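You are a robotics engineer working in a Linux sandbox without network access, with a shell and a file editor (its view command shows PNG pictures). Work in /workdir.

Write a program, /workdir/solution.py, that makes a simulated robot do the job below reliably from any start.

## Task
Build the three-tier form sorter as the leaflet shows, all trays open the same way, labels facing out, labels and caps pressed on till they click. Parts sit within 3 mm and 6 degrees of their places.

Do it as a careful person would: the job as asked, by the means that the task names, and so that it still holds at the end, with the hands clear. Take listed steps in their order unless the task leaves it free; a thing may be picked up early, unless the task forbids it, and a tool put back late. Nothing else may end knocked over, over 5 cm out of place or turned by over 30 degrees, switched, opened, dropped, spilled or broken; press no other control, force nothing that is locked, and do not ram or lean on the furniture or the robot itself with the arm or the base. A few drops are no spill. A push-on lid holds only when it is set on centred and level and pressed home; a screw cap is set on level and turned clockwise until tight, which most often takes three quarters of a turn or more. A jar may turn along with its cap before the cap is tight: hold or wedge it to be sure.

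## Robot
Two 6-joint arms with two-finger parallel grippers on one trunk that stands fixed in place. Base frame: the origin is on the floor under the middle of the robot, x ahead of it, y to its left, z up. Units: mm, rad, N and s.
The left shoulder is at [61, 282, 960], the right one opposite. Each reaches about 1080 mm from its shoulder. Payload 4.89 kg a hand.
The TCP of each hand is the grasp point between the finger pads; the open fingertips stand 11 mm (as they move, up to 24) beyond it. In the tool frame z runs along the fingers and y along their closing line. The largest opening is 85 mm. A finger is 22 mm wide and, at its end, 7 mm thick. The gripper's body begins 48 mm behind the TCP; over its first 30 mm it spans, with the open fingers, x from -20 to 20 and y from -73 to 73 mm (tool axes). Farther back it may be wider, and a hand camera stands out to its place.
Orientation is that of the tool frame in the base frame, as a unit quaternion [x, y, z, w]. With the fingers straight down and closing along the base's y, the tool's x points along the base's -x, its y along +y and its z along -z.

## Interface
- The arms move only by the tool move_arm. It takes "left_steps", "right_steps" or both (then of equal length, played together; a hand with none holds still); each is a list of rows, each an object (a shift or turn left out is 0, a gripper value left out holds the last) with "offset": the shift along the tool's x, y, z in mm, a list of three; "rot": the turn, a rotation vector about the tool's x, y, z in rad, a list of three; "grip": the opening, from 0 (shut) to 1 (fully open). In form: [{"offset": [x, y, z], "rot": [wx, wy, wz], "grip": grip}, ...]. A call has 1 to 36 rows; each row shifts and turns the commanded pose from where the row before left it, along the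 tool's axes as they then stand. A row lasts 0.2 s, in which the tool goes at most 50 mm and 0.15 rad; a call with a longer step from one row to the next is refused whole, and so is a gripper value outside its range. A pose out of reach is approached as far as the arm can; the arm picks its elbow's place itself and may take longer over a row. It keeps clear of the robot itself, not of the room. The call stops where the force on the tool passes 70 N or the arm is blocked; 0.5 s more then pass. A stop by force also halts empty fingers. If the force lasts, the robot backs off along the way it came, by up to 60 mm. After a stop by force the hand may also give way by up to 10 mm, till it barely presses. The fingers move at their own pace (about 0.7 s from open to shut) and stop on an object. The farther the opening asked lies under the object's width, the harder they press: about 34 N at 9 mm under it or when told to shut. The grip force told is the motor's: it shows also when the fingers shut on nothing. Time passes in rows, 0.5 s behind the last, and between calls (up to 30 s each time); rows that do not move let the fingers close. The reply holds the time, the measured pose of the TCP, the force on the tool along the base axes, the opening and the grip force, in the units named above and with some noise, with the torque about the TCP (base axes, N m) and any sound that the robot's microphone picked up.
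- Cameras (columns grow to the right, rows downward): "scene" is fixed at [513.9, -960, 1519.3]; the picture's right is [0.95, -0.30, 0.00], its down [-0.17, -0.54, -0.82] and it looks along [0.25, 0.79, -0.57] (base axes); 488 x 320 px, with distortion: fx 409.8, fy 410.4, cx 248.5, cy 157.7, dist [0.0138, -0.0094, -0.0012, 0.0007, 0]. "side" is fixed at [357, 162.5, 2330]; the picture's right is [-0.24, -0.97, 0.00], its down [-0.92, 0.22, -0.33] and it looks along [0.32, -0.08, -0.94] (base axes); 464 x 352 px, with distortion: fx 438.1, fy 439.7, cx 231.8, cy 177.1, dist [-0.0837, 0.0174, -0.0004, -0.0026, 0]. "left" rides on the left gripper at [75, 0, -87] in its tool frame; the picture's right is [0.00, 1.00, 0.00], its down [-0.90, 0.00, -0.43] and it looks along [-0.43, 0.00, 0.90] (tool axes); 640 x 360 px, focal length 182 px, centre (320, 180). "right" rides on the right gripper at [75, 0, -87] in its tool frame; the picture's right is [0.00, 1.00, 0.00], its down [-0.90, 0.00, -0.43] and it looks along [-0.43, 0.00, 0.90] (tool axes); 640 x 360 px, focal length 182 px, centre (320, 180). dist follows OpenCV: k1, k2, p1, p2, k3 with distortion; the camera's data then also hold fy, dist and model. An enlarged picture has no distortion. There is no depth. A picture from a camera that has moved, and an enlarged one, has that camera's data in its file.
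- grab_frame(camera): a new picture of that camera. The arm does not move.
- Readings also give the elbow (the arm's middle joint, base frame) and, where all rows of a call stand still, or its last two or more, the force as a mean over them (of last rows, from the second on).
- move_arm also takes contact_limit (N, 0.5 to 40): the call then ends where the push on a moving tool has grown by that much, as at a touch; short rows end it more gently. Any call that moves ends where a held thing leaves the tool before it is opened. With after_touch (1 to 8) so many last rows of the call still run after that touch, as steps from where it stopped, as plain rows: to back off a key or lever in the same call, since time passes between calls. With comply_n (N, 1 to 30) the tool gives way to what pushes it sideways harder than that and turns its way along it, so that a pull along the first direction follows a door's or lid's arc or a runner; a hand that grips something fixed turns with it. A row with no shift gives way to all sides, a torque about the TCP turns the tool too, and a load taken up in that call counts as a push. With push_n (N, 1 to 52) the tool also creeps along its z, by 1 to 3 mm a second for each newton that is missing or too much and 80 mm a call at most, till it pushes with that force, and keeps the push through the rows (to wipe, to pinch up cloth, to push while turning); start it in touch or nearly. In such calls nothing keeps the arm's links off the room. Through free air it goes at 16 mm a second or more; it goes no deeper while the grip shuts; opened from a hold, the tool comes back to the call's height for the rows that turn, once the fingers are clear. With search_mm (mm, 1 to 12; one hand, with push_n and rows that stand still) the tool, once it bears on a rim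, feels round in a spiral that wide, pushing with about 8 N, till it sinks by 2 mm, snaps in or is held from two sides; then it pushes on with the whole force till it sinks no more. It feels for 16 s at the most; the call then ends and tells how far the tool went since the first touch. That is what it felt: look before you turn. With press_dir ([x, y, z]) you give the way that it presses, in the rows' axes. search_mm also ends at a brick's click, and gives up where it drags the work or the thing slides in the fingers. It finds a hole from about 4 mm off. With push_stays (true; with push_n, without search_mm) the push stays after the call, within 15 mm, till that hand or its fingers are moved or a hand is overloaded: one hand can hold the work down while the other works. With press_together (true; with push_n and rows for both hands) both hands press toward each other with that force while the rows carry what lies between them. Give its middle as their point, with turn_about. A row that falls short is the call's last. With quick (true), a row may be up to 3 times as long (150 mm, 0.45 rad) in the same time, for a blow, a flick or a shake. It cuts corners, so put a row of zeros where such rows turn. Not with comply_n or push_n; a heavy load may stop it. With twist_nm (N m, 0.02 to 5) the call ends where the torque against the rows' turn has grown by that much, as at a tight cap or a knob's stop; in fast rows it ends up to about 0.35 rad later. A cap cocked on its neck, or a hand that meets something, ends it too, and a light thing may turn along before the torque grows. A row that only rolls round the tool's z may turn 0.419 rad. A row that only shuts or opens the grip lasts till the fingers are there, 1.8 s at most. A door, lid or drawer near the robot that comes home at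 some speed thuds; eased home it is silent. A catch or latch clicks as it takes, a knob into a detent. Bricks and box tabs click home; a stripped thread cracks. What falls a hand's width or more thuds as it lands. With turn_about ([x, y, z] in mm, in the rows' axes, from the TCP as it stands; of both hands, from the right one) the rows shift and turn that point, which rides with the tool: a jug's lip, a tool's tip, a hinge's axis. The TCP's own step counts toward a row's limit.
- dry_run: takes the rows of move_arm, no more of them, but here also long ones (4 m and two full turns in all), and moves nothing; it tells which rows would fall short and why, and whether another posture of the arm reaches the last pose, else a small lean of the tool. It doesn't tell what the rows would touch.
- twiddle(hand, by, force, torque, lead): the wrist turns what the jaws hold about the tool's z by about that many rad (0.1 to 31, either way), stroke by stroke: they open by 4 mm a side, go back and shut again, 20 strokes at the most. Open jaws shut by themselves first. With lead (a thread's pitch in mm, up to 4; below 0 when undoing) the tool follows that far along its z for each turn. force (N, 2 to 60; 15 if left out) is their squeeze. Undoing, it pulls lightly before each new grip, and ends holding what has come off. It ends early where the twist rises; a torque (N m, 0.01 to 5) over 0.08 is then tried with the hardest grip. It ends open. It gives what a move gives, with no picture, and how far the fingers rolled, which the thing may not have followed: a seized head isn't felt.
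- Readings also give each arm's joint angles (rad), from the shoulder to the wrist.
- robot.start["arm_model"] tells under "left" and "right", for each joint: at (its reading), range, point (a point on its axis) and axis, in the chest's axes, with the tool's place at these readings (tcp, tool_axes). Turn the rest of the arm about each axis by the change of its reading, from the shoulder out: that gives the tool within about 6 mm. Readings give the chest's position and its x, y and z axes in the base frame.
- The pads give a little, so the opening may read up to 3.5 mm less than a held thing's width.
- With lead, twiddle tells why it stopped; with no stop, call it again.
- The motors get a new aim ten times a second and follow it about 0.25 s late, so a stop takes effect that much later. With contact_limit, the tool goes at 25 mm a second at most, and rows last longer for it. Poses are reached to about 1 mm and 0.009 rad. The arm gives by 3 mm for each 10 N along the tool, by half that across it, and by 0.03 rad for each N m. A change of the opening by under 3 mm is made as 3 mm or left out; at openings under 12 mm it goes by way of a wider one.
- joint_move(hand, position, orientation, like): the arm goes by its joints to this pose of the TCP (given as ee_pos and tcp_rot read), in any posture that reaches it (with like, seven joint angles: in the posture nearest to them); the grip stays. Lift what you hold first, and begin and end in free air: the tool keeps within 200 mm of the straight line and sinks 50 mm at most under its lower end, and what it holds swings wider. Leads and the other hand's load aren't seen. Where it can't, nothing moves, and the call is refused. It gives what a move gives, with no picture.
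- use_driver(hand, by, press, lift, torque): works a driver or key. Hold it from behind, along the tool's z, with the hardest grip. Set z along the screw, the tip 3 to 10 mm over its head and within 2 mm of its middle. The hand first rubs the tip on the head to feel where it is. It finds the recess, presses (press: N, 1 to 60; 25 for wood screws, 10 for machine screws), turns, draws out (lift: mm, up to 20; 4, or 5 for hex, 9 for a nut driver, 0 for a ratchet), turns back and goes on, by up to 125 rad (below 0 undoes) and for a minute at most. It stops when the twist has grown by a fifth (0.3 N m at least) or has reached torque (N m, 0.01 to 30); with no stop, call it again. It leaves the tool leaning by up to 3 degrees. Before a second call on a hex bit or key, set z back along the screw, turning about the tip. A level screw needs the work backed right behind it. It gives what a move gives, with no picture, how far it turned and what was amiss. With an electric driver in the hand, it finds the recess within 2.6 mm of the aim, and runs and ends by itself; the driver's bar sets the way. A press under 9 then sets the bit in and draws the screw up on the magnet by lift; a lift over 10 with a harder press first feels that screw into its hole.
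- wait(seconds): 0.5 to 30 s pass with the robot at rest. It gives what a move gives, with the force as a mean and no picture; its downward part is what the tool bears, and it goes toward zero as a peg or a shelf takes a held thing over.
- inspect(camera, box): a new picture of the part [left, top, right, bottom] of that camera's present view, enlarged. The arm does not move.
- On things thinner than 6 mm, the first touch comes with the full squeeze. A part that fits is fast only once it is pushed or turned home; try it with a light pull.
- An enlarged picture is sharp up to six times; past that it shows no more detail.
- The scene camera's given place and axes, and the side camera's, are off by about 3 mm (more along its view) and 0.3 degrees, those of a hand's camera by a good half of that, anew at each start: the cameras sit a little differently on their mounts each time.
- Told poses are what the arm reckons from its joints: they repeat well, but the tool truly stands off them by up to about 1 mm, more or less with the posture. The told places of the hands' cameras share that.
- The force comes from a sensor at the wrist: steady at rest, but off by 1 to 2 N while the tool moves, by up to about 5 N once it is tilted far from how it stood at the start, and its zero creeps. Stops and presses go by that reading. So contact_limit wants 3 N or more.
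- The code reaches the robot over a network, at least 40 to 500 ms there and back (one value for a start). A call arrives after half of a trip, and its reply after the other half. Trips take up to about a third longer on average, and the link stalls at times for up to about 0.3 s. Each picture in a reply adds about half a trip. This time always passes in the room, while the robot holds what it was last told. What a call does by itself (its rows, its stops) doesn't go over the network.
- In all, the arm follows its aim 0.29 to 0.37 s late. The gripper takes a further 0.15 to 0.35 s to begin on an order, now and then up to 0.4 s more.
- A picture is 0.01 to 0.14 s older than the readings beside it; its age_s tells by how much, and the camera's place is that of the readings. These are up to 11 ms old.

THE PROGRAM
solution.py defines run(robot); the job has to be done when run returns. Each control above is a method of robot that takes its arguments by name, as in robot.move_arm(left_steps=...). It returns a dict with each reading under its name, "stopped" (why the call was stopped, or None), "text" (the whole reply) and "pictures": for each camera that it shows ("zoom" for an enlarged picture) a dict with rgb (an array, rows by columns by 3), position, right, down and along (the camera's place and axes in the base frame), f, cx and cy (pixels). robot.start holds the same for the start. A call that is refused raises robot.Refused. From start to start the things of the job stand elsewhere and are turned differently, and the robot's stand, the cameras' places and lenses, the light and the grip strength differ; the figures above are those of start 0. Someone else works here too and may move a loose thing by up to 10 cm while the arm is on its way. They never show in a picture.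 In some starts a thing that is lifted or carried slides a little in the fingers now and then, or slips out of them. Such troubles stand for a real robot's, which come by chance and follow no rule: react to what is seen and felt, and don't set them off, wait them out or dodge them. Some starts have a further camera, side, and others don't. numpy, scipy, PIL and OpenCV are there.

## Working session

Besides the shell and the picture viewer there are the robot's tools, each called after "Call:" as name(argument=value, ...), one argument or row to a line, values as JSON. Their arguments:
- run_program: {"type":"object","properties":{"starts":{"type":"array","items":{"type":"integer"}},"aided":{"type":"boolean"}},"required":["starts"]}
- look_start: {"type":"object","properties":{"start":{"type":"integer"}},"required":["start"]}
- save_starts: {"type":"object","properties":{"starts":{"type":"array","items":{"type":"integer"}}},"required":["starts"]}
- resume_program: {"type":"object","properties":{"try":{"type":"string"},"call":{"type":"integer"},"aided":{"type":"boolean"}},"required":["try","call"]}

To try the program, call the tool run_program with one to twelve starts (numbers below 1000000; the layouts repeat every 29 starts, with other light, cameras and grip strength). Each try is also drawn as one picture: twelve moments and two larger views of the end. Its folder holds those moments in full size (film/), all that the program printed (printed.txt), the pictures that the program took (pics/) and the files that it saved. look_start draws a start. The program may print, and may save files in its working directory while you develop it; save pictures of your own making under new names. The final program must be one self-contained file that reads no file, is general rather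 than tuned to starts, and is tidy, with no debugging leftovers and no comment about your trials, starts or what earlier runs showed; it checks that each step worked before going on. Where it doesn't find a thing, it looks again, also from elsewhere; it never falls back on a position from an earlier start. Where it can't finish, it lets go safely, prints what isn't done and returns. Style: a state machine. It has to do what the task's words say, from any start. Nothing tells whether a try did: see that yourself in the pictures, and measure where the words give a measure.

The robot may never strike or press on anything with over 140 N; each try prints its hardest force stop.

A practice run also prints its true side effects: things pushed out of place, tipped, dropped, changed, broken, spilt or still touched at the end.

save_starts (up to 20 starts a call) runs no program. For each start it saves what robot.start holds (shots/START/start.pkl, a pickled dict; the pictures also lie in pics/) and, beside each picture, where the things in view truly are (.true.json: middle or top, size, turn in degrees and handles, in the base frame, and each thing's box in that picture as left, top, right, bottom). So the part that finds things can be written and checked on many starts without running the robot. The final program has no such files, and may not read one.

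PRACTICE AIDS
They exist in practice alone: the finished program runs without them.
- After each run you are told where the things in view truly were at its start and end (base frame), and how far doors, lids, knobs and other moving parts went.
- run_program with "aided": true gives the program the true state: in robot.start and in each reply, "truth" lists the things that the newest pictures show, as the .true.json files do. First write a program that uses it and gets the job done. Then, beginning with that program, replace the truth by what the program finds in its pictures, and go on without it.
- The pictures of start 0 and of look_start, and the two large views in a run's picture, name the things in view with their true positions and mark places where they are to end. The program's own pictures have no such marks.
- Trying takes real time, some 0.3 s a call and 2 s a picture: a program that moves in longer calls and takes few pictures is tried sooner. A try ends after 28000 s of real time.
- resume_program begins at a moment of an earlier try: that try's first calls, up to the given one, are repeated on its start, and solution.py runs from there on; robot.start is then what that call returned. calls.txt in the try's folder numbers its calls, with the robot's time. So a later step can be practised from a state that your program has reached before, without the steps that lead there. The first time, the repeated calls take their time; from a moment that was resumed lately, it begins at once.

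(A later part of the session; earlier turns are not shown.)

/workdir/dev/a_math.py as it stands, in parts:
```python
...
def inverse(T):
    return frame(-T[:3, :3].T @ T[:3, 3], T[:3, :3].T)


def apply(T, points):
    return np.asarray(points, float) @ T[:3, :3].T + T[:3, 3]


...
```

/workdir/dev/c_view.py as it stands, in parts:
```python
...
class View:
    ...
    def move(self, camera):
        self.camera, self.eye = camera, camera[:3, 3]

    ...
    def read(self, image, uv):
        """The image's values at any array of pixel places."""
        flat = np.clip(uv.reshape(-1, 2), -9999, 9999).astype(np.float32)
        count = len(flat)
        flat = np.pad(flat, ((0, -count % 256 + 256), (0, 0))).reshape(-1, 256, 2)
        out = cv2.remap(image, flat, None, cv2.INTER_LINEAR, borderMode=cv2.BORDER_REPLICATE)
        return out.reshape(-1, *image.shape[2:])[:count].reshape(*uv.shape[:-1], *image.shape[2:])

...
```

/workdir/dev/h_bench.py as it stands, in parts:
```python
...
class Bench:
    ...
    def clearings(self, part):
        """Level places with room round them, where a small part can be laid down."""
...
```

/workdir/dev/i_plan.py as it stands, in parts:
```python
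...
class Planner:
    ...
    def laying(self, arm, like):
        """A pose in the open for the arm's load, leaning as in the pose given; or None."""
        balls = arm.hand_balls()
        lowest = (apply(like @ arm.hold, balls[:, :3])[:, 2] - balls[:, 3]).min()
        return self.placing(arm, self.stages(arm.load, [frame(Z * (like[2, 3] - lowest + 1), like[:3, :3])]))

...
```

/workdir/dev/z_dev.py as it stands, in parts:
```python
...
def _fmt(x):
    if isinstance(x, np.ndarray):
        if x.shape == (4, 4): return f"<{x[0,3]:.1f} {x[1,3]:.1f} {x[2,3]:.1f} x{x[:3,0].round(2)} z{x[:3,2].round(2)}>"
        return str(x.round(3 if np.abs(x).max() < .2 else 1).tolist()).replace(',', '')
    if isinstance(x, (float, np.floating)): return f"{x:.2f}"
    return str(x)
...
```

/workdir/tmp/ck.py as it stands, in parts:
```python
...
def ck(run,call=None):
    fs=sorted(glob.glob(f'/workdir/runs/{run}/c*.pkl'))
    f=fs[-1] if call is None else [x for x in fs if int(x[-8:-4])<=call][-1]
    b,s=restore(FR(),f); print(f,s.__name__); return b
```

```bash
cd /workdir && cat dev/f_find.py
```

```text
# ---------------------------------------------------- finding things in views

LEAFLET = np.array([(0, -213, 0), (0, 213, 0), (0, 213, 303), (0, -213, 303)], float)
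LEAFLET_LEAN = 0.52


def level_grid(origin, xs, ys, z):
    x, y = np.meshgrid(xs, ys, indexing="ij")
    return apply(origin, np.stack([x, y, np.full(x.shape, float(z))], -1))


def find_table(views, level):
    """The frame at the table's front left corner, x toward the back."""
    grid = level_grid(np.eye(4), np.arange(300, 1300, 4), np.arange(-1000, 1100, 4), level)
    wood = sum(view.shows("wood", grid) for view in views) > 0
    labels, _ = ndimage.label(ndimage.binary_opening(wood, iterations=2))
    top = labels == np.bincount(labels[labels > 0], minlength=1).argmax()
    if not 20000 < top.sum() < 90000:
        raise Setback("the table's top is not seen")
    rim = grid[top & ~ndimage.binary_erosion(top)]

    def straightest(direction, sign):
        along = sign * rim @ direction
        counts, bins = np.histogram(along, np.arange(along.max() - 150, along.max() + 4, 2))
        counts = np.convolve(counts, np.ones(3), "same")
        return counts.max(), sign * (bins[counts.argmax()] + 1)

    yaw = max(np.arange(-0.35, 0.35, 0.003), key=lambda a: straightest(turn(Z * a)[:, 0], -1)[0])
    R = turn(Z * yaw)
    return frame(R @ (straightest(R[:, 0], -1)[1], straightest(R[:, 1], 1)[1], level), R)


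def paper_edge(views, table, depths, length):
    """The frame on the table where wood gives way to paper along a line of this length."""
    xs, ys = np.arange(depths[0] - 90, depths[1] + 90, 3.0), np.arange(-1190, -10, 3.0)
    grid = level_grid(table, xs, ys, 0)
    paper = np.ones(grid.shape[:2], np.float32)
    for view in views:
        tone = view.read(view.tone, view.project(grid))
        pale = np.clip(1 - (tone[..., 0] - tone[..., 2]) / view.warmth, 0, 0.7)
        paper = np.where(view.sees(grid.reshape(-1, 3)).reshape(paper.shape), np.minimum(paper, pale), paper)
    rise = np.maximum(np.roll(paper, -3, 0) - np.roll(paper, 3, 0), 0) * (np.roll(paper, -3, 0) < 1)
    best = (0.0,)
    for yaw in np.arange(-0.3, 0.3, 0.015):
        along = np.arange(-length / 2, length / 2, 9.0)
        line = np.rint(np.outer(along, (-math.sin(yaw), math.cos(yaw))) / 3).astype(int)
        worth = sum(np.roll(rise, -step, (0, 1)) for step in line)[30:-30]
        i, j = np.unravel_index(worth.argmax(), worth.shape)
        best = max(best, (worth[i, j], xs[i + 30], ys[j], yaw))
    return table @ flat_frame(best[1], best[2], 0, best[3])


def find_backdrop(views, table, depth):
    """The wall, the leaflet that leans behind this depth, and the boxes behind it, as bodies."""
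    foot = paper_edge(views, table, (depth, depth + 150), np.ptp(LEAFLET[:, 1]))
    leaflet = fit(Shape(paths=[LEAFLET], pitch=8), foot @ frame(R=turn(Y * LEAFLET_LEAN)), views,
                  (5, 22, 0, 0, 0, 0.02), axes=foot[:3, :3]).pose
    behind = (inverse(table) @ foot)[0, 3] + 60
    boxes = (inverse(table) @ paper_edge(views, table, (behind, behind + 160), 300))[0, 3]
    return [(Shape([[(-900, 900), (0, 100), (-700, 1500)]], pitch=5000), table),
            (Shape([np.column_stack([LEAFLET[0] - 4, LEAFLET[2] + (150, 4, 8)])], pitch=1000), leaflet),
            (Shape([[(boxes - 12, 800), (-1200, 0), (0, 260)]], pitch=5000), table)]


def tray_facing(pose, views, bodies):
    """The tray's pose with the high wall at the back, or None if its ends aren't told apart."""
    def edged(view, x, z):
        rim = Shape(paths=[[(x, side * 20, z), (x, side * 66, z)] for side in (-1, 1)])
        strength = edge_table(rim, pose, [view], bodies, pose[:3, 3], 3.0, 4)[1].max(1)
        return np.mean(strength ** 2 / (strength ** 2 + EDGE ** 2)) if len(strength) > 15 else np.nan

    higher = np.nansum([sign * (edged(view, sign * 115.5, TRAY_HEIGHT) - edged(view, sign * 115.5, LIP_HEIGHT))
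                        for view in views for sign in (-1, 1)])
    note("facing", higher)
    return pose @ flat_frame(0, 0, 0, np.pi * (higher < 0)) if abs(higher) > 0.4 else None


def find_tray(part, views, level):
    """A level tray whose floor lies at this height, either way round."""
    grid = level_grid(np.eye(4), np.arange(400, 1300, 3), np.arange(-900, 900, 3), level + 22)
    best = Fit(None, 0.0, 0)
    for view in views:
        labels, count = ndimage.label(ndimage.binary_opening(view.shows(part.colour, grid), iterations=3))
        for label in range(1, count + 1):
            cells = grid[labels == label][:, :2].astype(np.float32)
            if not 20000 < 9 * len(cells) < 75000:
                continue
            (x, y), (length, width), angle = cv2.minAreaRect(cells)
            guess = flat_frame(x, y, level, math.radians(angle + (90 if width > length else 0)))
            rough = fit(part.shape, guess, views, (14, 14, 1, 0, 0, 0.1))
            found = fit(part.shape, rough.pose, views, (3, 3, 0.3, 0, 0, 0.02))
            best = max(best, found, key=lambda each: each.share)
    return best.pose if best.share > 0.35 else None


def find_rack(views, table, middle, side):
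    """The packing board on one side of the base tray, by the risers that stand in its rail."""
    level = table[2, 3] + RAIL_TOP + 42
    tops = np.array([view.on_level(uv, level) for view in views
                     for uv in view.blobs("pale", level, 0, 25, 260)]).reshape(-1, 3)
    across = side * (tops - middle) @ table[:3, 1]
    tops = tops[(across > 200) & (across < 560)]
    best, guess = 0.0, None
    for top, slot, yaw in itertools.product(tops, RAIL_RISERS, np.arange(-0.3, 0.3, 0.015)):
        along = turn(Z * yaw) @ table[:3, 0]
        places = top + np.outer(np.array(RAIL_RISERS) - slot, along)
        near = np.exp(-((places[:, None] - tops) ** 2).sum(2) / 50).sum(1)
        if np.sqrt(near).sum() > best:
            best = np.sqrt(near).sum()
            guess = flat_frame(*(top - slot * along)[:2], table[2, 3], yaw + yaw_of(table))
    return guess if best > 2.6 else None


def grain(size):
    """How much coarser than for a small part the search for a thing of this size may be."""
    return max(1.0, size / 36)


class Silhouette:
    """The patch of a colour near a point as one view has it, on a plane of small cells."""

    effort = 0, 14

    def __init__(self, view, colour, point, size, bodies, convex):
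        self.eye, self.depth = view.eye, np.linalg.norm(point - view.eye)
        self.axes = axes_from(point - view.eye, view.camera[:3, 1])
        self.cell, self.convex = grain(size), convex
        self.half = int(size / self.cell + 14)
        steps = self.cell * np.arange(-self.half, self.half + 1.0)
        plane = level_grid(frame(point, self.axes), steps, steps, 0)
        uv = view.project(plane)
        blocked = ~view.sees(view.on_level(uv, point[2] + 2).reshape(-1, 3), bodies).reshape(uv.shape[:2])
        mask = ndimage.binary_opening(view.shows(colour, plane) & ~blocked, iterations=1 if convex else 2)
        labels, count = ndimage.label(mask)
        weight = np.exp(-(steps[:, None] ** 2 + steps ** 2) / size ** 2)
        self.area, self.middle = 0, point
        if count:
            mask = labels == 1 + np.argmax(ndimage.sum(weight, labels, range(1, count + 1)))
            if convex:
                hull = cv2.convexHull(np.argwhere(mask)[:, ::-1].astype(np.int32))
                mask = cv2.fillConvexPoly(np.zeros(mask.shape, np.uint8), hull, 1) > 0
            mask = ndimage.binary_fill_holes(mask)
            self.area, self.middle = mask.sum(), plane[mask].mean(0)
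        around = ndimage.binary_dilation(mask, iterations=9) & ~ndimage.binary_dilation(mask, iterations=3)
        self.worth = np.zeros(mask.shape, np.float32)
        if self.area and (around & ~blocked).any():
            tone = view.read(view.tone, uv)
            tone = tone + 1.2 * (tone - tone.mean(2, keepdims=True))
            own = np.median(tone[ndimage.binary_erosion(mask, iterations=2) | (mask & (self.area < 150))], 0)
            contrast = np.median(tone[around & ~blocked], 0) - own
            worth = np.clip((0.42 - (tone - own) @ contrast / (contrast @ contrast + 1e-3)) / 0.15, -1, 1)
            worth = np.where(ndimage.binary_dilation(mask, iterations=3), worth, np.minimum(worth, 0))
            core = ndimage.binary_erosion(ndimage.binary_dilation(mask, iterations=3), iterations=5)
            worth = np.where(mask if convex else core, 1.0, worth) * ~blocked
            self.worth[:] = worth.T / max(worth[worth > 0].sum(), 80)

    def scores(self, shape, poses):
        """How well the shape covers the patch and no more, in each of the poses."""
        corners = []
        for piece in [np.vstack(shape.pieces)] if self.convex else shape.pieces:
            v = (placed(poses, piece) - self.eye) @ self.axes
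            cells = self.depth / self.cell * v[..., :2] / v[..., 2:] + self.half
            corners.append(np.rint(16 * cells).astype(np.int32))
        scores = []
        for candidate in zip(*corners):
            canvas = np.zeros_like(self.worth)
            for points in candidate:
                cv2.fillConvexPoly(canvas, cv2.convexHull(points), 1.0, cv2.LINE_4, 4)
            scores.append(np.vdot(canvas, self.worth))
        return np.array(scores)


class Edges:
    """The edges in one view that no known body accounts for, as a field of doubled directions."""

    effort = -4, 80

    def __init__(self, view, point, size, bodies):
        self.view, scale = view, view.scale(point)
        tone = view.tone + 1.7 * (view.tone - view.tone.mean(2, keepdims=True))
        tone = cv2.GaussianBlur(tone, (0, 0), 0.3 * scale)
        down, right = np.gradient(tone, axis=(0, 1))
        field = ((down - 1j * right) ** 2).mean(2)
        field /= np.abs(field) + EDGE ** 2
        grid = np.stack(np.meshgrid(np.arange(4, view.width, 8), np.arange(4, view.height, 8)), -1)
        free = in_sight(view.eye + 150 * view.rays(grid.reshape(-1, 2)), view.eye, view.blockers)
        free = cv2.erode(free.reshape(grid.shape[:2]).astype(np.uint8), None)
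        free = cv2.resize(free, (view.width, view.height))
        for shape, pose in bodies:
            lines = shape.outline(apply(inverse(pose), view.eye))
            lines = lines[view.sees(apply(pose, lines[:, 0]), [body for body in bodies if body[1] is not pose])]
            ends = view.project(apply(pose, lines[:, :1] + lines[:, 1:] * [[-4], [4]]))
            cv2.polylines(free, list(np.rint(ends).astype(np.int32)), False, 0, int(1 + 3.5 * scale))
        field = (np.dstack([field.real, field.imag]) * free[..., None]).astype(np.float32)
        self.field = cv2.GaussianBlur(field, (0, 0), 1.1 * grain(size) * scale)
        self.density = cv2.GaussianBlur(np.linalg.norm(field, axis=2) ** 2, (0, 0), 0.3 * size * scale)

    def wealth(self, points):
        """How rich in such edges the picture is round each point."""
        uv = self.view.project(points)
        return self.view.read(self.density, uv) * self.view.inside(uv)

    def scores(self, shape, poses):
        """How well the shape's lines lie on the edges, in each of the poses."""
        scores = []
        for first in range(0, len(poses), 3000):
            points, along = shape.sketches(poses[first:first + 3000], self.view.eye)
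            uv = self.view.project(points)
            way = unit(self.view.project(points + along) - uv)
            field = self.view.read(self.field, uv)
            match = field[..., 0] * (2 * way[..., 0] ** 2 - 1) + field[..., 1] * 2 * way.prod(-1)
            scores.append((match * self.view.inside(uv)).mean(1))
        return 1.6 * np.concatenate(scores)


def crossing(outlines, point):
    """Where the rays through the middles of the patches meet."""
    A, b = 0.01 * np.eye(3), 0.01 * point
    for outline in outlines:
        ray = unit(outline.middle - outline.eye)
        across = np.eye(3) - np.outer(ray, ray)
        A, b = A + across, b + across @ outline.eye
    return np.linalg.solve(A, b)


def unlike(shape, poses, count, least):
    """The places in the list of the first poses whose turns set the shape apart by the least."""
    chosen = []
    for k, pose in enumerate(poses):
        points = (np.vstack(shape.pieces) - shape.middle) @ pose[:3, :3].T
        if all(shape.distance(points @ poses[j][:3, :3] + shape.middle).max() > least * grain(shape.size)
               for j in chosen):
            chosen.append(k)
            if len(chosen) == count:
                break
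    return chosen


def likely_poses(shape, poses, play, clues, bodies, count):
    """Those of the poses that suit the clues best, each moved within the play to suit them."""
    def suiting(poses):
        return np.mean([clue.scores(shape, poses) for clue in clues], 0)

    def worth(poses):
        sunk = -clearance(placed(poses, np.vstack(shape.pieces)), 0.0, bodies, 2.0)
        return suiting(poses) - 0.02 * np.maximum(sunk - 1.5, 0)

    rng = np.random.default_rng(2)
    poses = poses[np.argsort(-suiting(poses))[:300]]
    poses = poses[np.argsort(-worth(poses))]
    poses = poses[unlike(shape, poses, 2 * count, 3.0)]
    first, trials = clues[0].effort
    for width in 0.8 ** np.arange(first, 9):
        step = rng.normal(size=(len(poses), trials, 6)) * width * play
        step[:, 0] = 0
        tried = np.repeat(poses, trials, 0)
        tried[:, :3, 3] += step[..., :3].reshape(-1, 3)
        tried[:, :3, :3] = turn(step[..., 3:].reshape(-1, 3)) @ tried[:, :3, :3]
        poses = tried[trials * np.arange(len(poses)) + worth(tried).reshape(-1, trials).argmax(1)]
    poses = poses[np.argsort(-worth(poses))]
    return poses[unlike(shape, poses, count, 1.8)]


def lying_poses(kind, spots, step):
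    """A kind's poses at rest on each of the spots, turned round in steps."""
    turned = np.array([flat_frame(0, 0, 0, yaw) @ rest for rest in kind.rests
                       for yaw in np.arange(0, kind.period, step / math.sqrt(grain(kind.shape.size)))]
                      + kind.perches)
    poses = np.tile(turned, (len(spots), 1, 1))
    poses[:, :3, 3] += np.repeat(spots, len(turned), 0)
    return poses


def play_of(shape, flat):
    """How far a guess at a lying or leaning pose may be off."""
    shift, angle = 2 * grain(shape.size), 0.12
    return np.array((shift, shift, 0.4, 0.01, 0.01, angle) if flat else (shift,) * 3 + (angle,) * 3)


def prominence(shape, poses, clues):
    """How much better the shape suits the edges in each pose than one length before and behind it."""
    extent = shape.most - shape.least
    length = extent * (extent == extent.max())
    return np.mean([sum(weight * clue.scores(shape, poses @ frame(way * length))
                        for way, weight in ((0, 1), (-1, -0.5), (1, -0.5))) for clue in clues], 0)


def spot_by_edges(part, spots, views, bodies):
    """The likeliest poses, each with its merit, of a part that lies over any of the spots."""
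    shape = part.shape
    clues = [Edges(view, spots.mean(0), shape.size, bodies) for view in views]
    if shape.size > 50:
        spots = np.vstack([spots + lift * Z for lift in (0, 12, 24, 34)])
    spots = spots[np.argsort(-sum(clue.wealth(spots + 5 * Z) for clue in clues))[:2000]]
    poses = lying_poses(part.kind, spots, 0.17)
    poses = poses[np.argsort(-sum(clue.scores(shape, poses) for clue in clues))[:8000]]
    scores, found = prominence(shape, poses, clues), []
    for _ in range(5):
        pose = poses[scores.argmax()]
        scores[np.linalg.norm(poses[:, :3, 3] - pose[:3, 3], axis=1) < 0.7 * shape.size] = -9
        pose = likely_poses(shape, pose[None], play_of(shape, False), clues, bodies, 1)[0]
        pose, share, _ = fit(shape, pose, views, play_of(shape, False) / 2, bodies)
        found.append((share + 2 * prominence(shape, pose[None], clues)[0], pose))
    return sorted(found, key=lambda each: -each[0])


def find_shoved(shape, pose, views, bodies):
    """Where a large flat-lying body has been shoved from this pose; None if it has not been."""
    steps, spread = np.arange(-133, 134, 7), (5, 5, 0.3, 0, 0, 0.03)
    turned = np.array([pose @ flat_frame(0, 0, 0, yaw) for yaw in np.arange(-0.6, 0.61, 0.04)])
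    poses = np.concatenate([frame((x, y, 0)) @ turned for x in steps for y in steps])
    clues = [Edges(view, pose[:3, 3], 100, bodies) for view in views]
    likeliest = likely_poses(shape, poses, np.array((2, 2, 0, 0, 0, 0.01)), clues, [], 4)
    found = max((fit(shape, guess, views, spread, bodies) for guess in likeliest), key=lambda each: each.share)
    unmoved = fit(shape, pose, views, np.array(spread) / 4, bodies)
    note("shoved", found.pose[:3, 3] - pose[:3, 3], found.share, unmoved.share, found.count)
    return found.pose if gap_between(found.pose, pose)[0] > 5 and found.share > unmoved.share + 0.12 else None


Guess = collections.namedtuple("Guess", "pose merit margin flat")


def silhouettes(part, point, spots, views, bodies):
    """A part's patches of colour near the point, and the point over the spots where they cross."""
    for _ in range(2):
        patches = [Silhouette(view, part.colour, point, part.shape.size, bodies, not part.shape.round)
                   for view in views if view.sees(point[None])[0]]
        patches = [patch for patch in patches if patch.area > 80]
        point = crossing(patches, point)
        point[2] = max(point[2], spots[np.linalg.norm(spots - point, axis=1).argmin(), 2] + 3)
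    return patches, point


def leaning_poses(shape, point, reach):
    """Poses of every turn at the point or, within a reach, many more round it with the top side up."""
    turns = Rotation.random(80000 if reach else 500, random_state=2).as_matrix()
    turns = turns[turns[:, 2, 2] > 0] if reach else turns
    poses = np.tile(np.eye(4), (len(turns), 1, 1))
    poses[:, :3, :3] = turns
    poses[:, :3, 3] = point - turns @ shape.middle + np.random.default_rng(2).normal(0, reach / 2, (len(turns), 3))
    return poses


def identify(part, point, spots, views, bodies, by_colour):
    """How a loose part near the point lies, over one of the spots; a Guess, or None.

    It is told by its patch of colour or else by its edges, and a tray by both. The margin tells by
    how much the merit beats that of any quite different pose.
    """
    shape, by_edges = part.shape, not by_colour or part.shape.size > 100
    patches, point = silhouettes(part, point, spots, views, bodies) if by_colour else ([], point)
    if by_colour and len(patches) < 2:
        return None
    clues = [Edges(view, point, shape.size, bodies) for view in views if by_edges] + patches
    reach, away = min(0.55 * shape.size, 45) * by_edges, np.linalg.norm(spots[:, :2] - point[:2], axis=1)
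    lying = lying_poses(part.kind, spots[away <= away.min() + 1.3 * reach], 0.15)
    searches = [(lying, True, 4), (leaning_poses(shape, point, reach), False, 6)] + [(lying, False, 3)] * by_edges
    guesses = []
    for poses, flat, count in searches:
        play = play_of(shape, flat)
        for pose in likely_poses(shape, poses, play, clues, bodies, count):
            pose, share, _ = fit(shape, fit(shape, pose, views, play, bodies).pose, views, play / 2, bodies)
            suits = np.mean([patch.scores(shape, pose[None]) for patch in patches]
                            or prominence(shape, pose[None], clues))
            gap = abs(clearance(apply(pose, np.vstack([*shape.pieces, shape.points]))[None], 0.0, bodies, 4.0)[0])
            guesses.append(Guess(pose, share + 2 * suits + 0.08 * flat - 0.04 * max(gap - 1.5, 0), 0.0, flat))
    guesses.sort(key=lambda guess: -guess.merit)
    rivals = unlike(shape, [guess.pose for guess in guesses], 2, 4.5)[1:]
    return guesses[0]._replace(margin=guesses[0].merit - (guesses[rivals[0]].merit if rivals else 0))


def label_facing(part, pose, views, bodies):
    """The label's pose with the slot down and the window in front, or None if these aren't seen."""
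    def facing(normal, points):
        for view in views:
            frontal = unit(view.eye - pose[:3, 3]) @ pose[:3, :3] @ normal
            if frontal > 0.28 and view.sees(points.reshape(-1, 3), bodies).mean() > 0.9:
                yield view, frontal

    slot = window = 0.0
    ys = np.arange(-24, 25, 3)
    for sign in (-1, 1):
        grid = level_grid(pose, np.arange(-3, 4), ys, sign * part.shape.most[2])
        for view, frontal in facing(sign * Z, grid):
            tone = view.read(view.tone, view.project(grid)).max(2)
            darker = np.median(tone[:, np.abs(ys) > 19], 1) - np.median(tone[:, np.abs(ys) < 13], 1)
            slot += sign * frontal * np.clip(darker.max() - 0.11, -0.09, 0.3)
        pane = apply(pose, [(6 * sign, y, z) for y in range(-20, 21, 4) for z in (-4, 0, 4)])
        for view, _ in facing(sign * X, pane):
            window += sign * (0.55 - view.shows(part.colour, pane).mean())
    if abs(slot) < 0.06 or abs(window) < 0.2:
        return None
    x, z = -np.sign(window), -np.sign(slot)
    return pose @ frame(R=np.diag([x, x * z, z]))


def clearance(points, radii, bodies, enough=60.0):
    """For each set of balls (n, m, 3), the least gap to the bodies, up to `enough`."""
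    gaps = np.full(points.shape[:2], enough)
    radii = np.broadcast_to(radii, gaps.shape)
    low, high = points.min((0, 1)) - radii.max() - enough, points.max((0, 1)) + radii.max() + enough
    for shape, pose in bodies:
        middle = apply(pose, shape.middle)
        extent = np.abs(pose[:3, :3]) @ (shape.most - shape.middle)
        if (middle + extent < low).any() or (middle - extent > high).any():
            continue
        near = points[..., 2] - radii < middle[2] + extent[2] + enough
        local = apply(inverse(pose), points[near])
        close = (np.abs(local - shape.middle) - (shape.most - shape.middle)).max(1) < radii[near] + enough
        near[near] = close
        gaps[near] = np.minimum(gaps[near], shape.distance(local[close]) - radii[near])
    return gaps.min(1)


def open_spots(bodies, point, radius, pitch):
    """Points in a grid round a point, each on the topmost surface of the bodies there."""
    half = int(radius)
    heights = np.zeros((2 * half + 1, 2 * half + 1), np.float32)
    pieces = [apply(pose, piece) for shape, pose in bodies for piece in shape.pieces]
    for piece in sorted(pieces, key=lambda piece: piece[:, 2].max()):
        corners = np.rint(piece[:, :2] - point[:2] + half).astype(np.int32)
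        cv2.fillConvexPoly(heights, cv2.convexHull(corners), float(piece[:, 2].max()))
    rows, columns = np.nonzero(heights)
    wanted = ((rows - half) % pitch == 0) & ((columns - half) % pitch == 0)
    return np.column_stack([columns - half + point[0], rows - half + point[1], heights[rows, columns]])[wanted]
```

```bash
cd /workdir && cat dev/c_view.py dev/e_kinds.py; cat tmp/ck.py tmp/sub.py tmp/lg.sh
```

```text
# ---------------------------------------------------------------- pictures

def told_camera(picture):
    axes = np.column_stack([picture["right"], picture["down"], picture["along"]])
    u, _, vt = np.linalg.svd(axes)
    return frame(picture["position"], u @ vt)


def in_sight(points, eye, bodies):
    """Which points (n, 3) have none of the bodies (shape, pose) between them and the eye."""
    free = np.ones(len(points), bool)
    way = points - eye
    length = np.einsum("ij,ij->i", way, way) + 1e-9
    for shape, pose in bodies:
        middle = apply(pose, shape.middle) - eye
        miss = middle - way * np.clip(way @ middle / length, 0, 1)[:, None]
        near = free & (np.einsum("ij,ij->i", miss, miss) < shape.size ** 2)
        if near.any():
            back = inverse(pose)
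            free[near] = ~shape.hides(apply(back, points[near]), apply(back, eye), 0.05)
    return free


class View:
    """A picture, the camera that took it, and the bodies (shape, pose) that may block it."""

    def __init__(self, picture, camera, blockers=()):
        rgb = np.asarray(picture["rgb"])[..., :3].astype(np.float32)
        self.height, self.width = rgb.shape[:2]
        self.f, self.cx, self.cy = picture["f"], picture["cx"] - 0.5, picture["cy"] - 0.5
        self.move(camera)
        self.blockers = list(blockers)
        self.tone = np.log(cv2.GaussianBlur(rgb, (0, 0), 0.8) + 14.0)
        self.light, self.warmth = self._wood()
        self.masks = {}

    def move(self, camera):
        self.camera, self.eye = camera, camera[:3, 3]

    def _wood(self):
        """The brightness and the warmth (red over blue) of the bare wood."""
        r, g, b = self.tone[::4, ::4].reshape(-1, 3).T
        wood = (r - b > 0.18) & (r - g > -0.12) & (r - g < 0.35) & (g - b > 0.12) & (g > 4.0)
        if wood.mean() < 0.01:
            return float(np.percentile(g, 75)), 0.45
        return float(np.median(g[wood])), float(np.median((r - b)[wood]))

    def mask(self, colour):
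        """The pixels that have a colour, as ones among zeros."""
        if colour not in self.masks:
            r, g, b = cv2.split(self.tone)
            plain = (r - b < 0.45 * self.warmth) & (b - r < 0.38) & (np.abs(2 * g - r - b) < 0.24)
            brightest = np.maximum(np.maximum(r, g), b)
            self.masks[colour] = {
                "red": lambda: (r - g > 0.4) & (r - g > 1.6 * (g - b)),
                "green": lambda: (g - r > 0.13) & (g - b > 0.08),
                "blue": lambda: (b - r > 0.25) & (b - g > 0.08),
                "black": lambda: plain & (g < self.light - 0.3) | (brightest < self.light - 0.95),
                "pale": lambda: plain & (g >= self.light - 0.3),
                "wood": lambda: ((r - b > 0.6 * self.warmth) & (r - g < 0.4) & (g - r < 0.15)
                                 & (g > self.light - 0.8)),
            }[colour]().astype(np.uint8)
        return self.masks[colour]

    def shows(self, colour, points):
        """Whether the picture has the colour where these points lie."""
        uv = self.project(points)
        return (self.read(self.mask(colour), uv) > 0) & self.inside(uv)

    def project(self, points):
        v = (np.asarray(points, float) - self.eye) @ self.camera[:3, :3]
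        depth = np.maximum(v[..., 2], 1e-3)
        return np.stack([self.cx + self.f * v[..., 0] / depth,
                         self.cy + self.f * v[..., 1] / depth], -1)

    def rays(self, uv):
        uv = np.asarray(uv, float)
        v = np.stack([(uv[..., 0] - self.cx) / self.f, (uv[..., 1] - self.cy) / self.f,
                      np.ones(uv.shape[:-1])], -1)
        return unit(v @ self.camera[:3, :3].T)

    def on_level(self, uv, z):
        d = self.rays(uv)
        return self.eye + d * ((z - self.eye[2]) / np.minimum(d[..., 2:], -1e-3))

    def scale(self, point):
        """Pixels to the millimetre at this point."""
        return self.f / max((np.asarray(point) - self.eye) @ self.camera[:3, 2], 30.0)

    def inside(self, uv, border=3):
        return ((uv[..., 0] >= border) & (uv[..., 0] < self.width - border)
                & (uv[..., 1] >= border) & (uv[..., 1] < self.height - border))

    def sees(self, points, blockers=()):
        """Which points (n, 3) lie in the picture with nothing known in front of them."""
        seen = self.inside(self.project(points))
        seen[seen] = in_sight(points[seen], self.eye, [*self.blockers, *blockers])
        return seen

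    def read(self, image, uv):
        """The image's values at any array of pixel places."""
        flat = np.clip(uv.reshape(-1, 2), -9999, 9999).astype(np.float32)
        count = len(flat)
        flat = np.pad(flat, ((0, -count % 256 + 256), (0, 0))).reshape(-1, 256, 2)
        out = cv2.remap(image, flat, None, cv2.INTER_LINEAR, borderMode=cv2.BORDER_REPLICATE)
        return out.reshape(-1, *image.shape[2:])[:count].reshape(*uv.shape[:-1], *image.shape[2:])

    def steps(self, uv, normal, count, spacing):
        """How strongly the colour changes across each point, from -count to count steps."""
        along = spacing * np.arange(-count - 1, count + 2)
        tangent = normal[:, None, ::-1] * (1, -1)
        line = uv[:, None] + along[:, None] * normal[:, None]
        profile = sum(self.read(self.tone, line + k * tangent) for k in (-2, -1, 0, 1, 2)) / 5
        change = (profile[:, 2:] - profile[:, :-2]) / 2
        light = change.mean(2, keepdims=True)
        return np.sqrt(light[..., 0] ** 2 + 2.5 * ((change - light) ** 2).sum(2))

    def blobs(self, colour, level, width, least, most, known=()):
        """Middles of the patches of a colour that are as wide and as large (mm, mm2) as asked.

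        What lies within the outline of a known set of points is left out.
        """
        mask = self.mask(colour).copy()
        for points in known:
            points = points[(points - self.eye) @ self.camera[:3, 2] > 20]
            if len(points) > 2:
                hull = cv2.convexHull(np.clip(self.project(points), -9999, 9999).astype(np.int32))
                cv2.fillConvexPoly(mask, hull, 0)
                cv2.polylines(mask, [hull], True, 0, 1 + int(4 * self.scale(points.mean(0))))
        scale = self.scale(self.on_level((self.width / 2, self.height / 3), level))
        disc = cv2.getStructuringElement(cv2.MORPH_ELLIPSE, (1 + 2 * int(0.4 * width * scale),) * 2)
        _, _, stats, middles = cv2.connectedComponentsWithStats(cv2.morphologyEx(mask, cv2.MORPH_OPEN, disc))
        found = []
        for pixels, uv in zip(stats[1:, cv2.CC_STAT_AREA], middles[1:]):
            point = self.on_level(uv, level)
            area = pixels * (self.rays(uv) @ self.camera[:3, 2]) / self.scale(point) ** 2
            if least < area < most and self.sees(point[None])[0]:
                found.append(uv)
        return found


# ------------------------------------------------- fitting shapes to edges

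Fit = collections.namedtuple("Fit", "pose share count")
EDGE = 0.022
CHANCE = np.random.default_rng(1).uniform(-1, 1, (1500, 6))


def nudged(pose, step, axes, about):
    """The pose shifted by step[:3] and turned by step[3:] round a point, in the given axes."""
    R = turn(axes @ step[3:])
    return frame(about + axes @ step[:3] + R @ (pose[:3, 3] - about), R @ pose[:3, :3])


def edge_table(shape, pose, views, blockers, about, reach, count):
    """For each line point that is seen: how a change of pose moves it, and the edges near it."""
    rates, strengths = [np.zeros((0, 6))], [np.zeros((0, 2 * count + 1))]
    for view in views:
        lines = shape.outline(apply(inverse(pose), view.eye))
        points, along = apply(pose, lines[:, 0]), lines[:, 1] @ pose[:3, :3].T
        seen = view.sees(points, blockers)
        seen &= np.linalg.norm(np.cross(along, unit(points - view.eye)), axis=1) > 0.2
        if not seen.any():
            continue
        points, uv = points[seen], view.project(points[seen])
        normal = unit(view.project(points + 0.1 * along[seen]) - uv)[:, ::-1] * (1, -1)
        spacing = max(1.0, reach * view.scale(points.mean(0)) / count)
        rate = np.stack([((view.project(points + 0.1 * e) - uv) * normal).sum(1)
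                         for e in (X, Y, Z)], 1) / (0.1 * spacing)
        rates.append(np.hstack([rate, np.cross(points - about, rate)]))
        strengths.append(view.steps(uv, normal, count, spacing))
    return np.concatenate(rates), np.concatenate(strengths)


def nearest_edges(strength):
    """Offset and clearness of the likeliest edge in each row of the table."""
    count = strength.shape[1] // 2 - 1
    mid = strength[:, 1:-1]
    peak = (mid >= strength[:, :-2]) & (mid > strength[:, 2:])
    clear = peak * mid ** 2 / (mid ** 2 + EDGE ** 2)
    offsets = np.arange(-count, count + 1)
    best = (clear * np.exp(-0.5 * (offsets / count) ** 2)).argmax(1)
    row = np.arange(len(best))
    a, b, c = (strength[row, best + k] for k in range(3))
    fine = np.clip(0.5 * (a - c) / np.minimum(a - 2 * b + c, -1e-9), -0.5, 0.5)
    return offsets[best] + fine, clear[row, best]


def best_step(rate, strength, spread):
    """The change of pose within the spread that lays the most lines on edges."""
    count = strength.shape[1] // 2
    thin = slice(None, None, 1 + len(rate) // 500)
    clear = strength[thin] ** 2 / (strength[thin] ** 2 + 4 * EDGE ** 2)
    row, best = np.arange(len(clear)), np.zeros(6)
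    for width in (1.0, 0.35, 0.12):
        steps = np.vstack([best, best + width * spread * CHANCE])
        column = np.clip(np.rint(steps @ rate[thin].T) + count, 0, 2 * count).astype(int)
        worth = clear[row, column].mean(1) - 0.004 * ((steps / spread) ** 2).sum(1)
        best = steps[worth.argmax()]
    return best


def fit(shape, pose, views, spread, blockers=(), axes=np.eye(3), about=None):
    """Moves a shape onto the edges in the views.

    The spread tells how far the pose may be off: three shifts and three turns in the given axes.
    The result tells which share of the visible line points, of how many, lies on an edge.
    """
    spread = np.maximum(np.array(spread, float), 1e-6)
    about = apply(pose, shape.middle) if about is None else about
    basis = np.kron(np.eye(2), axes)
    reach = spread[:3].max() + min(shape.size, 100) * spread[3:].max()
    total = np.zeros(6)

    def table(reach, count):
        rate, strength = edge_table(shape, nudged(pose, total, axes, about), views, blockers,
                                    about + axes @ total[:3], reach, count)
        return rate @ basis, strength

    for share in (1.0, 0.3):
        rate, strength = table(1.3 * share * reach, 16)
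        if len(rate) < 8:
            return Fit(pose, 0.0, 0)
        total += best_step(rate, strength, share * spread)
    for count in (5, 4, 3, 3):
        rate, strength = table(0.0, count)
        offset, clear = nearest_edges(strength)
        step = np.zeros(6)
        for _ in range(4):
            weight = clear / (1 + (offset - rate @ step) ** 2 / (0.25 * count) ** 2)
            weight /= 1 + len(rate) / 60
            step = np.linalg.solve((rate.T * weight) @ rate + np.diag(1 / spread ** 2),
                                   (rate.T * weight) @ offset - total / spread ** 2)
        total += step
    on_edge = clear * (np.abs(offset - rate @ step) < 1.2)
    return Fit(nudged(pose, total, axes, about), on_edge.sum() / max(len(rate), 1), len(rate))


# ------------------------------------------- how each kind may be held and laid

def pinches(shape, middle, closing, ahead, angles, reaches, slides):
    """Tool poses in a part's frame, with the width held and a cost for a poor hold.

    The fingers close along one axis through the middle and point along `ahead`, turned about
    that axis by the angles. Their tips pass the middle by a reach and stand aside by a slide.
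    """
    middle, closing = np.array(middle, float), unit(closing)
    run = np.arange(0, 43, 0.1)
    half = run[np.argmax(shape.distance(middle + run[:, None] * closing) > -1e-6)]
    pad = np.array([(x, 0, -z) for x in range(-10, 11, 2) for z in range(1, 36, 2)], float)
    pad[:, 2] += finger_tip(2 * half)
    balls = hand_balls(round(2 * half + 6))
    found = []
    for angle, reach, slide in itertools.product(angles, reaches, slides):
        R = axes_from(turn(closing * math.radians(angle)) @ ahead, closing)
        pose = frame(middle + R @ (slide, 0, reach - finger_tip(2 * half)), R)
        touched = pad[shape.distance(apply(pose, pad + (half - 0.25) * Y)) < 0]
        free = (shape.distance(apply(pose, balls[:, :3])) - balls[:, 3]).min()
        if len(touched) >= 6 and free > 1.5:
            spread = np.linalg.norm(touched - touched.mean(0), axis=1).mean()
            x, _, z = touched.mean(0)
            cost = 3.5 / spread + 3 / min(11 - abs(x), finger_tip(2 * half) - z) + 0.01 * abs(slide)
            found += [(pose, 2 * half, cost), (pose @ frame(R=turn(Z * np.pi)), 2 * half, cost)]
    return found


class Kind:
    """What like parts share: the shape, the turns that leave it as it was, and the holds.

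    A part may be laid down in one of its rests; after a fall it may also stand on a perch.
    The entry tells how far above its seat it first meets its mate.
    """

    def __init__(self, shape, turns, holds, rests, entry, perches=()):
        self.shape, self.entry = shape, entry
        self.turns = np.array([frame(R=R) for R in turns])
        self.holds, self.widths, self.costs = (np.array(column) for column in zip(*holds))
        turned = shape.distance(shape.points @ rests[0].T * (-1, -1, 1) @ rests[0])
        self.period = np.pi if turned.max() < 0.5 else 2 * np.pi
        self.rests, self.perches = ([frame(Z * -(shape.points @ R[2]).min(), R) for R in each]
                                    for each in (rests, perches))


def make_kinds():
    spins = [turn(Z * angle) for angle in np.radians(np.arange(0, 360, 20))]
    flips = [np.eye(3), turn(X * np.pi), turn(Y * np.pi), turn(Z * np.pi)]
    circle, side = np.arange(0, 360, 11.25), turn(Y * np.pi / 2)
    kinds = {}
    for name, shape in (("tray", PLAIN_TRAY), ("top tray", TOP_TRAY)):
        holds = [hold for y in (-81.5, 81.5) for hold in pinches(
            shape, (0, y, 20), Y, -Z, range(-40, 41, 10), (5, 9), (-16, 0, 16))]
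        kinds[name] = Kind(shape, flips[:1], holds, flips[:1], 14)
    holds = [hold for z in (0, 9) for hold in pinches(
        RISER_SHAPE, (0, 0, z), Y, -Z, (0, 15, 30, 40, 45, 50, 60, 75, 90), (0, 4, 9, 14), (-5, -3.5, 0, 3.5, 5))]
    holds += pinches(RISER_SHAPE, (0, 0, 0), Z, X, (0,), (2.5, 4.5), (-6, 0, 6))
    kinds["riser"] = Kind(RISER_SHAPE, spins + [R @ flips[1] for R in spins], holds, [side], 14)
    holds = pinches(CAP_SHAPE, (0, 0, -1), Y, -Z, circle[:17], (1.5, 4, 6.5), (-7, -3.5, 0, 3.5, 7))
    holds += pinches(CAP_SHAPE, (0, 0, -4), Z, X, (0,), (4, 7), (-4, 0, 4))
    kinds["cap"] = Kind(CAP_SHAPE, spins, holds, [side], 8, flips[:2])
    holds = pinches(LABEL_SHAPE, (0, 0, 0), Y, -Z, circle, (-2.2, 0.5, 3.2, 7), (-8, -3, 0, 3, 8))
    for y in (-14, 0, 14):
        holds += pinches(LABEL_SHAPE, (0, y, 0), X, -Z, circle, (1, 6), (0,))
        holds += pinches(LABEL_SHAPE, (0, y, 0), Z, X, circle, (-1, 3), (-8, 0, 8))
    kinds["label"] = Kind(LABEL_SHAPE, flips[:1], holds, [flips[0], side, side.T], 10)
    holds = [hold for y in (0, 25, 50) for hold in pinches(
        DIVIDER_SHAPE, (0, y, 10), X, -Z, range(-50, 51, 10), (8, 14), (0,))]
    for y in (30, 55):
        holds += pinches(DIVIDER_SHAPE, (0, y, 0), Z, X, range(-45, 46, 15), (0.6, 4, 9), (0,))
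    kinds["divider"] = Kind(DIVIDER_SHAPE, flips, holds, [flips[0], side], 33)
    return kinds


class Part:
    """One thing of the kit.

    Its pose is None till it is sighted, and rough till it is sure. A doubtful part has been looked
    at, but it is not clear which way round it lies. A stray one has left the place where it was
    packed. Its homes are the poses in which a hole or a slot would hold it, and its seat is set
    once it is built in.
    """

    def __init__(self, name, kind, colour):
        self.name, self.kind, self.colour = name, kind, colour
        self.shape = kind.shape
        self.pose = self.seat = None
        self.sure = self.doubtful = self.stray = self.laid_out = self.clicked = False
        self.last_seen, self.homes = None, {}

    def lose(self):
        self.pose, self.sure = None, False

    def offsets(self, goal):
        """How each of its points stands off its place at the goal, were it turned the nearest way."""
        poses = goal @ self.kind.turns
        nearest = poses[np.einsum("nij,ij->n", poses[:, :3, :3], self.pose[:3, :3]).argmax()]
        points = self.shape.points * (Z if self.shape.round else 1)
        return apply(self.pose, points) - apply(nearest, points)
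exec(open('/workdir/tmp/kv.py').read().split("if __name__")[0])
_z=open('/workdir/dev/z_dev.py').read()
exec(_z[_z.index('def _fmt'):_z.index('def note')]); exec(_z[_z.index('def _dump'):_z.index('def checkpoint')]); exec(_z[_z.index('def restore'):_z.index('def inject')])
def note(*a): print('   #',*map(_fmt,a))
class FR:
    Refused=KeyError
def ck(run,call=None):
    fs=sorted(glob.glob(f'/workdir/runs/{run}/c*.pkl'))
    f=fs[-1] if call is None else [x for x in fs if int(x[-8:-4])<=call][-1]
    b,s=restore(FR(),f); print(f,s.__name__); return b
def sub(f,*pairs):
    s=open(f).read()
    for a,b in zip(pairs[::2],pairs[1::2]):
        assert s.count(a)==1,(f,a,s.count(a))
        s=s.replace(a,b)
    open(f,'w').write(s)
#!/bin/bash
# lg.sh run from to
awk -v a=$2 -v b=$3 '$1>=a && $1<=b' /workdir/runs/$1/log.txt | grep -v "force on the tool changed by" | sed -e 's/ cpu=[0-9]*//' -e 's/; the commanded pose.*//' -e 's/  */ /g' | cut -c1-${4:-190}
```

```bash
cd /workdir && grep -n "fishing\|laid\|lay_out\|SETBACK\|slipped" runs/027_start43/log.txt | head -20; cat tmp/kv.py | head -60; cat tmp/t26.py; cat tmp/t32.py
```

```text
42:  39 fishing blue label 4.06 5.61 5.13 6.42 6.61
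50:  49 laid True [0.1 0.3 -0.8] [0.006 0.002 -0.002] [-1.9 -2.3 2.2]
172: 182 laid True [0.3 0.5 0.6] [0.0 0.005 0.003] [-0.3 -1.1 2.3]
314: 339 laid True [-0.3 0.0 -0.9] [0.0 -0.001 -0.001] [2.8 -1.0 3.8]
356: 387 laid True [-0.0 0.0 -0.4] [0.004 0.002 -0.005] [0.3 -0.3 2.2]
417: 461 laid True [0.0 -0.2 -0.8] [-0.003 -0.003 0.001] [-0.2 0.3 1.5]
451: 500 fishing cap 3.58
456: 506 == lay_out t=998 cpu=84
458: 508 laid False [0.3 0.0 -12.0] [0.008 0.0 -0.003] [2.2 -0.7 -0.4]
498: 598 fishing cap
499: 598 SETBACK no way is found to take the front right cap on the red tray 
538: 679 fishing cap
539: 679 SETBACK no way is found to take the front right cap on the red tray 
584: 777 fishing cap 4.42
587: 777 SETBACK the left arm finds no free way 
595: 782 fishing cap 4.47
598: 784 SETBACK the left arm finds no free way 
606: 788 fishing cap 4.43
609: 789 SETBACK the left arm finds no free way 
617: 793 fishing cap 4.39
exec(open('/workdir/tmp/fake.py').read())
def note(*a): pass
def keep(*a,**k): pass
def _shape(b):
    s=Shape.__new__(Shape); s.__dict__.update(b[0]); return (s,b[1])
def kload(f):
    k=pickle.load(open(f,'rb'))
    k['views']=[View(dict(v,rgb=cv2.imdecode(v['jpg'],1)),v['camera'],[_shape(b) for b in v['blockers']]) for v in k['views']]
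    k['bodies']=[_shape(b) for b in k['bodies']]; return k
def shape_of(name):
    return {'label':LABEL_SHAPE,'cap':CAP_SHAPE,'riser':RISER_SHAPE,'divider':DIVIDER_SHAPE,'tray':TOP_TRAY if 'red' in name else PLAIN_TRAY}[name.split()[-1]]
def kims(f,crop=False):
    k=kload(f); out=[]
    for v in k['views']:
        a=draw(v,[(shape_of(k['part']),k['pose'])] if k['pose'] is not None else [],blockers=k['bodies'])
        cv2.putText(a,f.split('/')[-2][4:]+' '+os.path.basename(f)[:-4],(135 if crop else 3,14),0,.5,(255,255,255),1)
        out.append(a[:,130:510] if crop else a)
    return out
if __name__=='__main__':
    a=sys.argv[1:]; crop=a[0]=='-c'; a=a[crop:]
    sheet([i for f in a for i in kims(f,crop)],'tmp/a.png',5 if crop else 3,320 if crop else 533)
exec(open('/workdir/tmp/kv.py').read().split("if __name__")[0])
B=Bench()
for f in sorted(glob.glob('/workdir/runs/022_start*/k*_examine.pkl')):
    k=pickle.load(open(f,'rb'))
    if sys.argv[1] not in k['part'] or len(k['views'])<2 or k['pose'] is None: continue
    k=kload(f); p=next(q for q in B.parts if q.name==k['part'])
    if 'label' in p.name:
        F=label_facing(p,k['pose'],k['views'],k['bodies'])
        if F is None or np.abs(F-k['pose']).max()>.1: print(f[-26:-12],p.name,None if F is None else np.diag(F[:3,:3].T@k['pose'][:3,:3]),desc(k['pose']))
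        else: print('.',end='')
        continue
    g=identify(p,k['point'],open_spots(k['bodies'],k['point'],p.shape.size+25,3),k['views'],k['bodies'],True)
    print(f[-26:-12],desc(k['pose']),'->',g and (desc(g.pose),round(g.merit,2),round(g.margin,2),g.flat))
exec(open('/workdir/tmp/ck.py').read())
def note(*a): pass
R=[]
for d in sorted(glob.glob('runs/02[257]_start*')):
    for l in open(d+'/log.txt'):
        if '== fetch' not in l: continue
        c=int(l.split()[0]); b,s=restore(FR(),f'{d}/c{c:04d}.pkl')
        if s.__name__!='fetch': continue
        arm=b.move.arm; B=b.bench.obstacles(b.part); tower=[(p.shape,p.pose) for p in b.bench.parts if p.seat is not None]
        for w,T in (('pick',b.move.pick),)+((('place',b.move.place@b.move.hold),) if b.move.place is not None and not b.part.shape.round and b.part.name!='divider' else ()):
            Ts=np.array([raised(T,h) for h in (0,22,45)]); h=hand_balls(round(b.move.width+7)); h=h[h[:,3]>9]
            L=arm.link_balls(arm.posture(Ts)[0])
            R.append((d[5:],c,b.part.name,w,clearance(*L,B[:3],60.).min(),clearance(*L,tower,60.).min(),clearance(*L,b.bench.backdrop,60.).min(),clearance(placed(Ts,h[:,:3]),h[:,3],tower,60.).min(),np.degrees(np.arccos(-T[2,2]))))
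pickle.dump(R,open('tmp/t32.pkl','wb')); print(len(R))
for k,n in ((4,'links-table'),(5,'links-tower'),(6,'links-back'),(7,'hand-tower')):
    print(n); [print('  ',*r[:4],np.round(r[4:])) for r in sorted(R,key=lambda r:r[k])[:7]]
```

```bash
cd /workdir && tmp/lg.sh 027_start43 495 560 170; cat > tmp/t33.py <<'E'
exec(open('/workdir/tmp/ck.py').read())
b=ck('027_start43',506); arm=b.move.arm
print(_fmt(b.origin),_fmt(b.part.pose),_fmt(arm.hold),_fmt(b.move.pick))
for like in (b.origin,b.part.pose):
    P=b.planner.laying(arm,like); print(None if P is None else (_fmt(P),_fmt(P@arm.hold)))
s=b.bench.clearings(b.part); L=apply(inverse(b.bench.table),s); print(_fmt(b.bench.table),_fmt(b.bench.trays[0].pose))
for x in np.unique(L[:,0].round()): print(int(x),''.join('#' if ((np.abs(L[:,0]-x)<1)&(np.abs(L[:,1]-y)<1)).any() else '.' for y in np.arange(-100,-1101,-25)))
E
python3 tmp/t33.py
```

```text
 500 at home cap [0.0 0.0 0.0] 0.00 0
 500 recognised cap <800.1 -409.0 757.0 x[ 0. -0. -1.] z[ 0.89 -0.45 0. ]> 2.56 0.41 False False
 500 == choose t=976
 500 plan cap inf 0.82 inf 2.10
 500 plan cap inf 0.82 inf 2.10
 500 fishing cap 3.58
 500 move front right cap on the red tray right 3.58 18.00 False <798.5 -418.3 776.4 x[0.12 0.7 0.71] z[ 0.12 0.7 -0.71]> None
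 500 == fetch t=976
 502 refit cap [-0.02 -0.09 -0.064] [0.0 0.001 -0.0] 0.70 91 1.00
 505 gripped False [0.1 0.5 -0.0] [-0.002 0.004 0.001] 20.00 [0.3 -2.2 -3.2]
 506 == lay_out t=998
 507 == set_down t=1007
 508 laid False [0.3 0.0 -12.0] [0.008 0.0 -0.003] [2.2 -0.7 -0.4]
 510 == choose t=1013
 510 == examine t=1013
 516 at home cap [0.0 0.0 0.0] 0.00 0
 516 unrecognised cap [621.7 -249.4 770.5] 1.08
 516 sighting cap 1 [586.2 -273.8 748.6]
 516 == choose t=1022
 516 == search t=1022
 520 at home cap [0.0 0.0 0.0] 0.00 0
 526 at home cap [0.0 0.0 0.0] 0.00 0
 526 unrecognised cap [587.7 -274.4 748.9] 1.20
 530 at home cap [0.0 0.0 0.0] 0.00 0
 536 at home cap [0.0 0.0 0.0] 0.00 0
 536 unrecognised cap [811.9 -86.6 764.1] None
 540 at home cap [0.0 0.0 0.0] 0.00 0
 544 at home cap [0.0 0.0 0.0] 0.00 0
 548 at home cap [0.0 0.0 0.0] 0.00 0
 554 at home cap [0.0 0.0 0.0] 0.00 0
 554 unrecognised cap [744.8 -101.5 755.6] 1.28
 554 sighting cap 1 [778.4 -87.7 769.0]
 554 sighting cap 1 [747.7 -93.1 835.3]
 558 at home cap [0.0 0.0 0.0] 0.00 0
/workdir/runs/027_start43/c0506.pkl lay_out
<800.1 -409.1 756.9 x[-0.  0. -1.] z[ 0.89 -0.45 -0.  ]> <800.8 -408.4 803.1 x[ 1. -0. -0.] z[ 0. -0.  1.]> <-1.6 -9.3 18.5 x[0.12 0.69 0.71] z[ 0.12  0.7  -0.7 ]> <798.5 -418.3 776.4 x[0.12 0.7  0.71] z[ 0.12  0.7  -0.71]>
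('<621.4 -249.6 782.4 x[-0.82 -0.54 -0.17] z[ 0.55 -0.84 -0.  ]>', '<631.5 -265.0 791.8 x[ 0.39 -0.59 -0.7 ] z[-0.39  0.59 -0.71]>')
('<621.4 -249.6 756.0 x[-0.17  0.98 -0.  ] z[-0. -0.  1.]>', '<630.8 -249.6 774.5 x[-0.71 -0.    0.71] z[-0.71 -0.   -0.71]>')
<570.0 600.2 740.0 x[1. 0. 0.] z[0. 0. 1.]> <817.6 -0.5 740.0 x[1.   0.03 0.  ] z[0. 0. 1.]>
48 #...............#################......##
72 #................#######................#
96 #.......................................#
120 #......#######..........................#
144 #......#######.............######.......#
168 #......#######.............######.......#
192 #......#######.............######.......#
216 #......#######.............#######......#
240 #.......######.............#######......#
264 #.......######.............#######......#
288 #.......######.............#######......#
312 #.......######.............#######.......
336 #........................................
```

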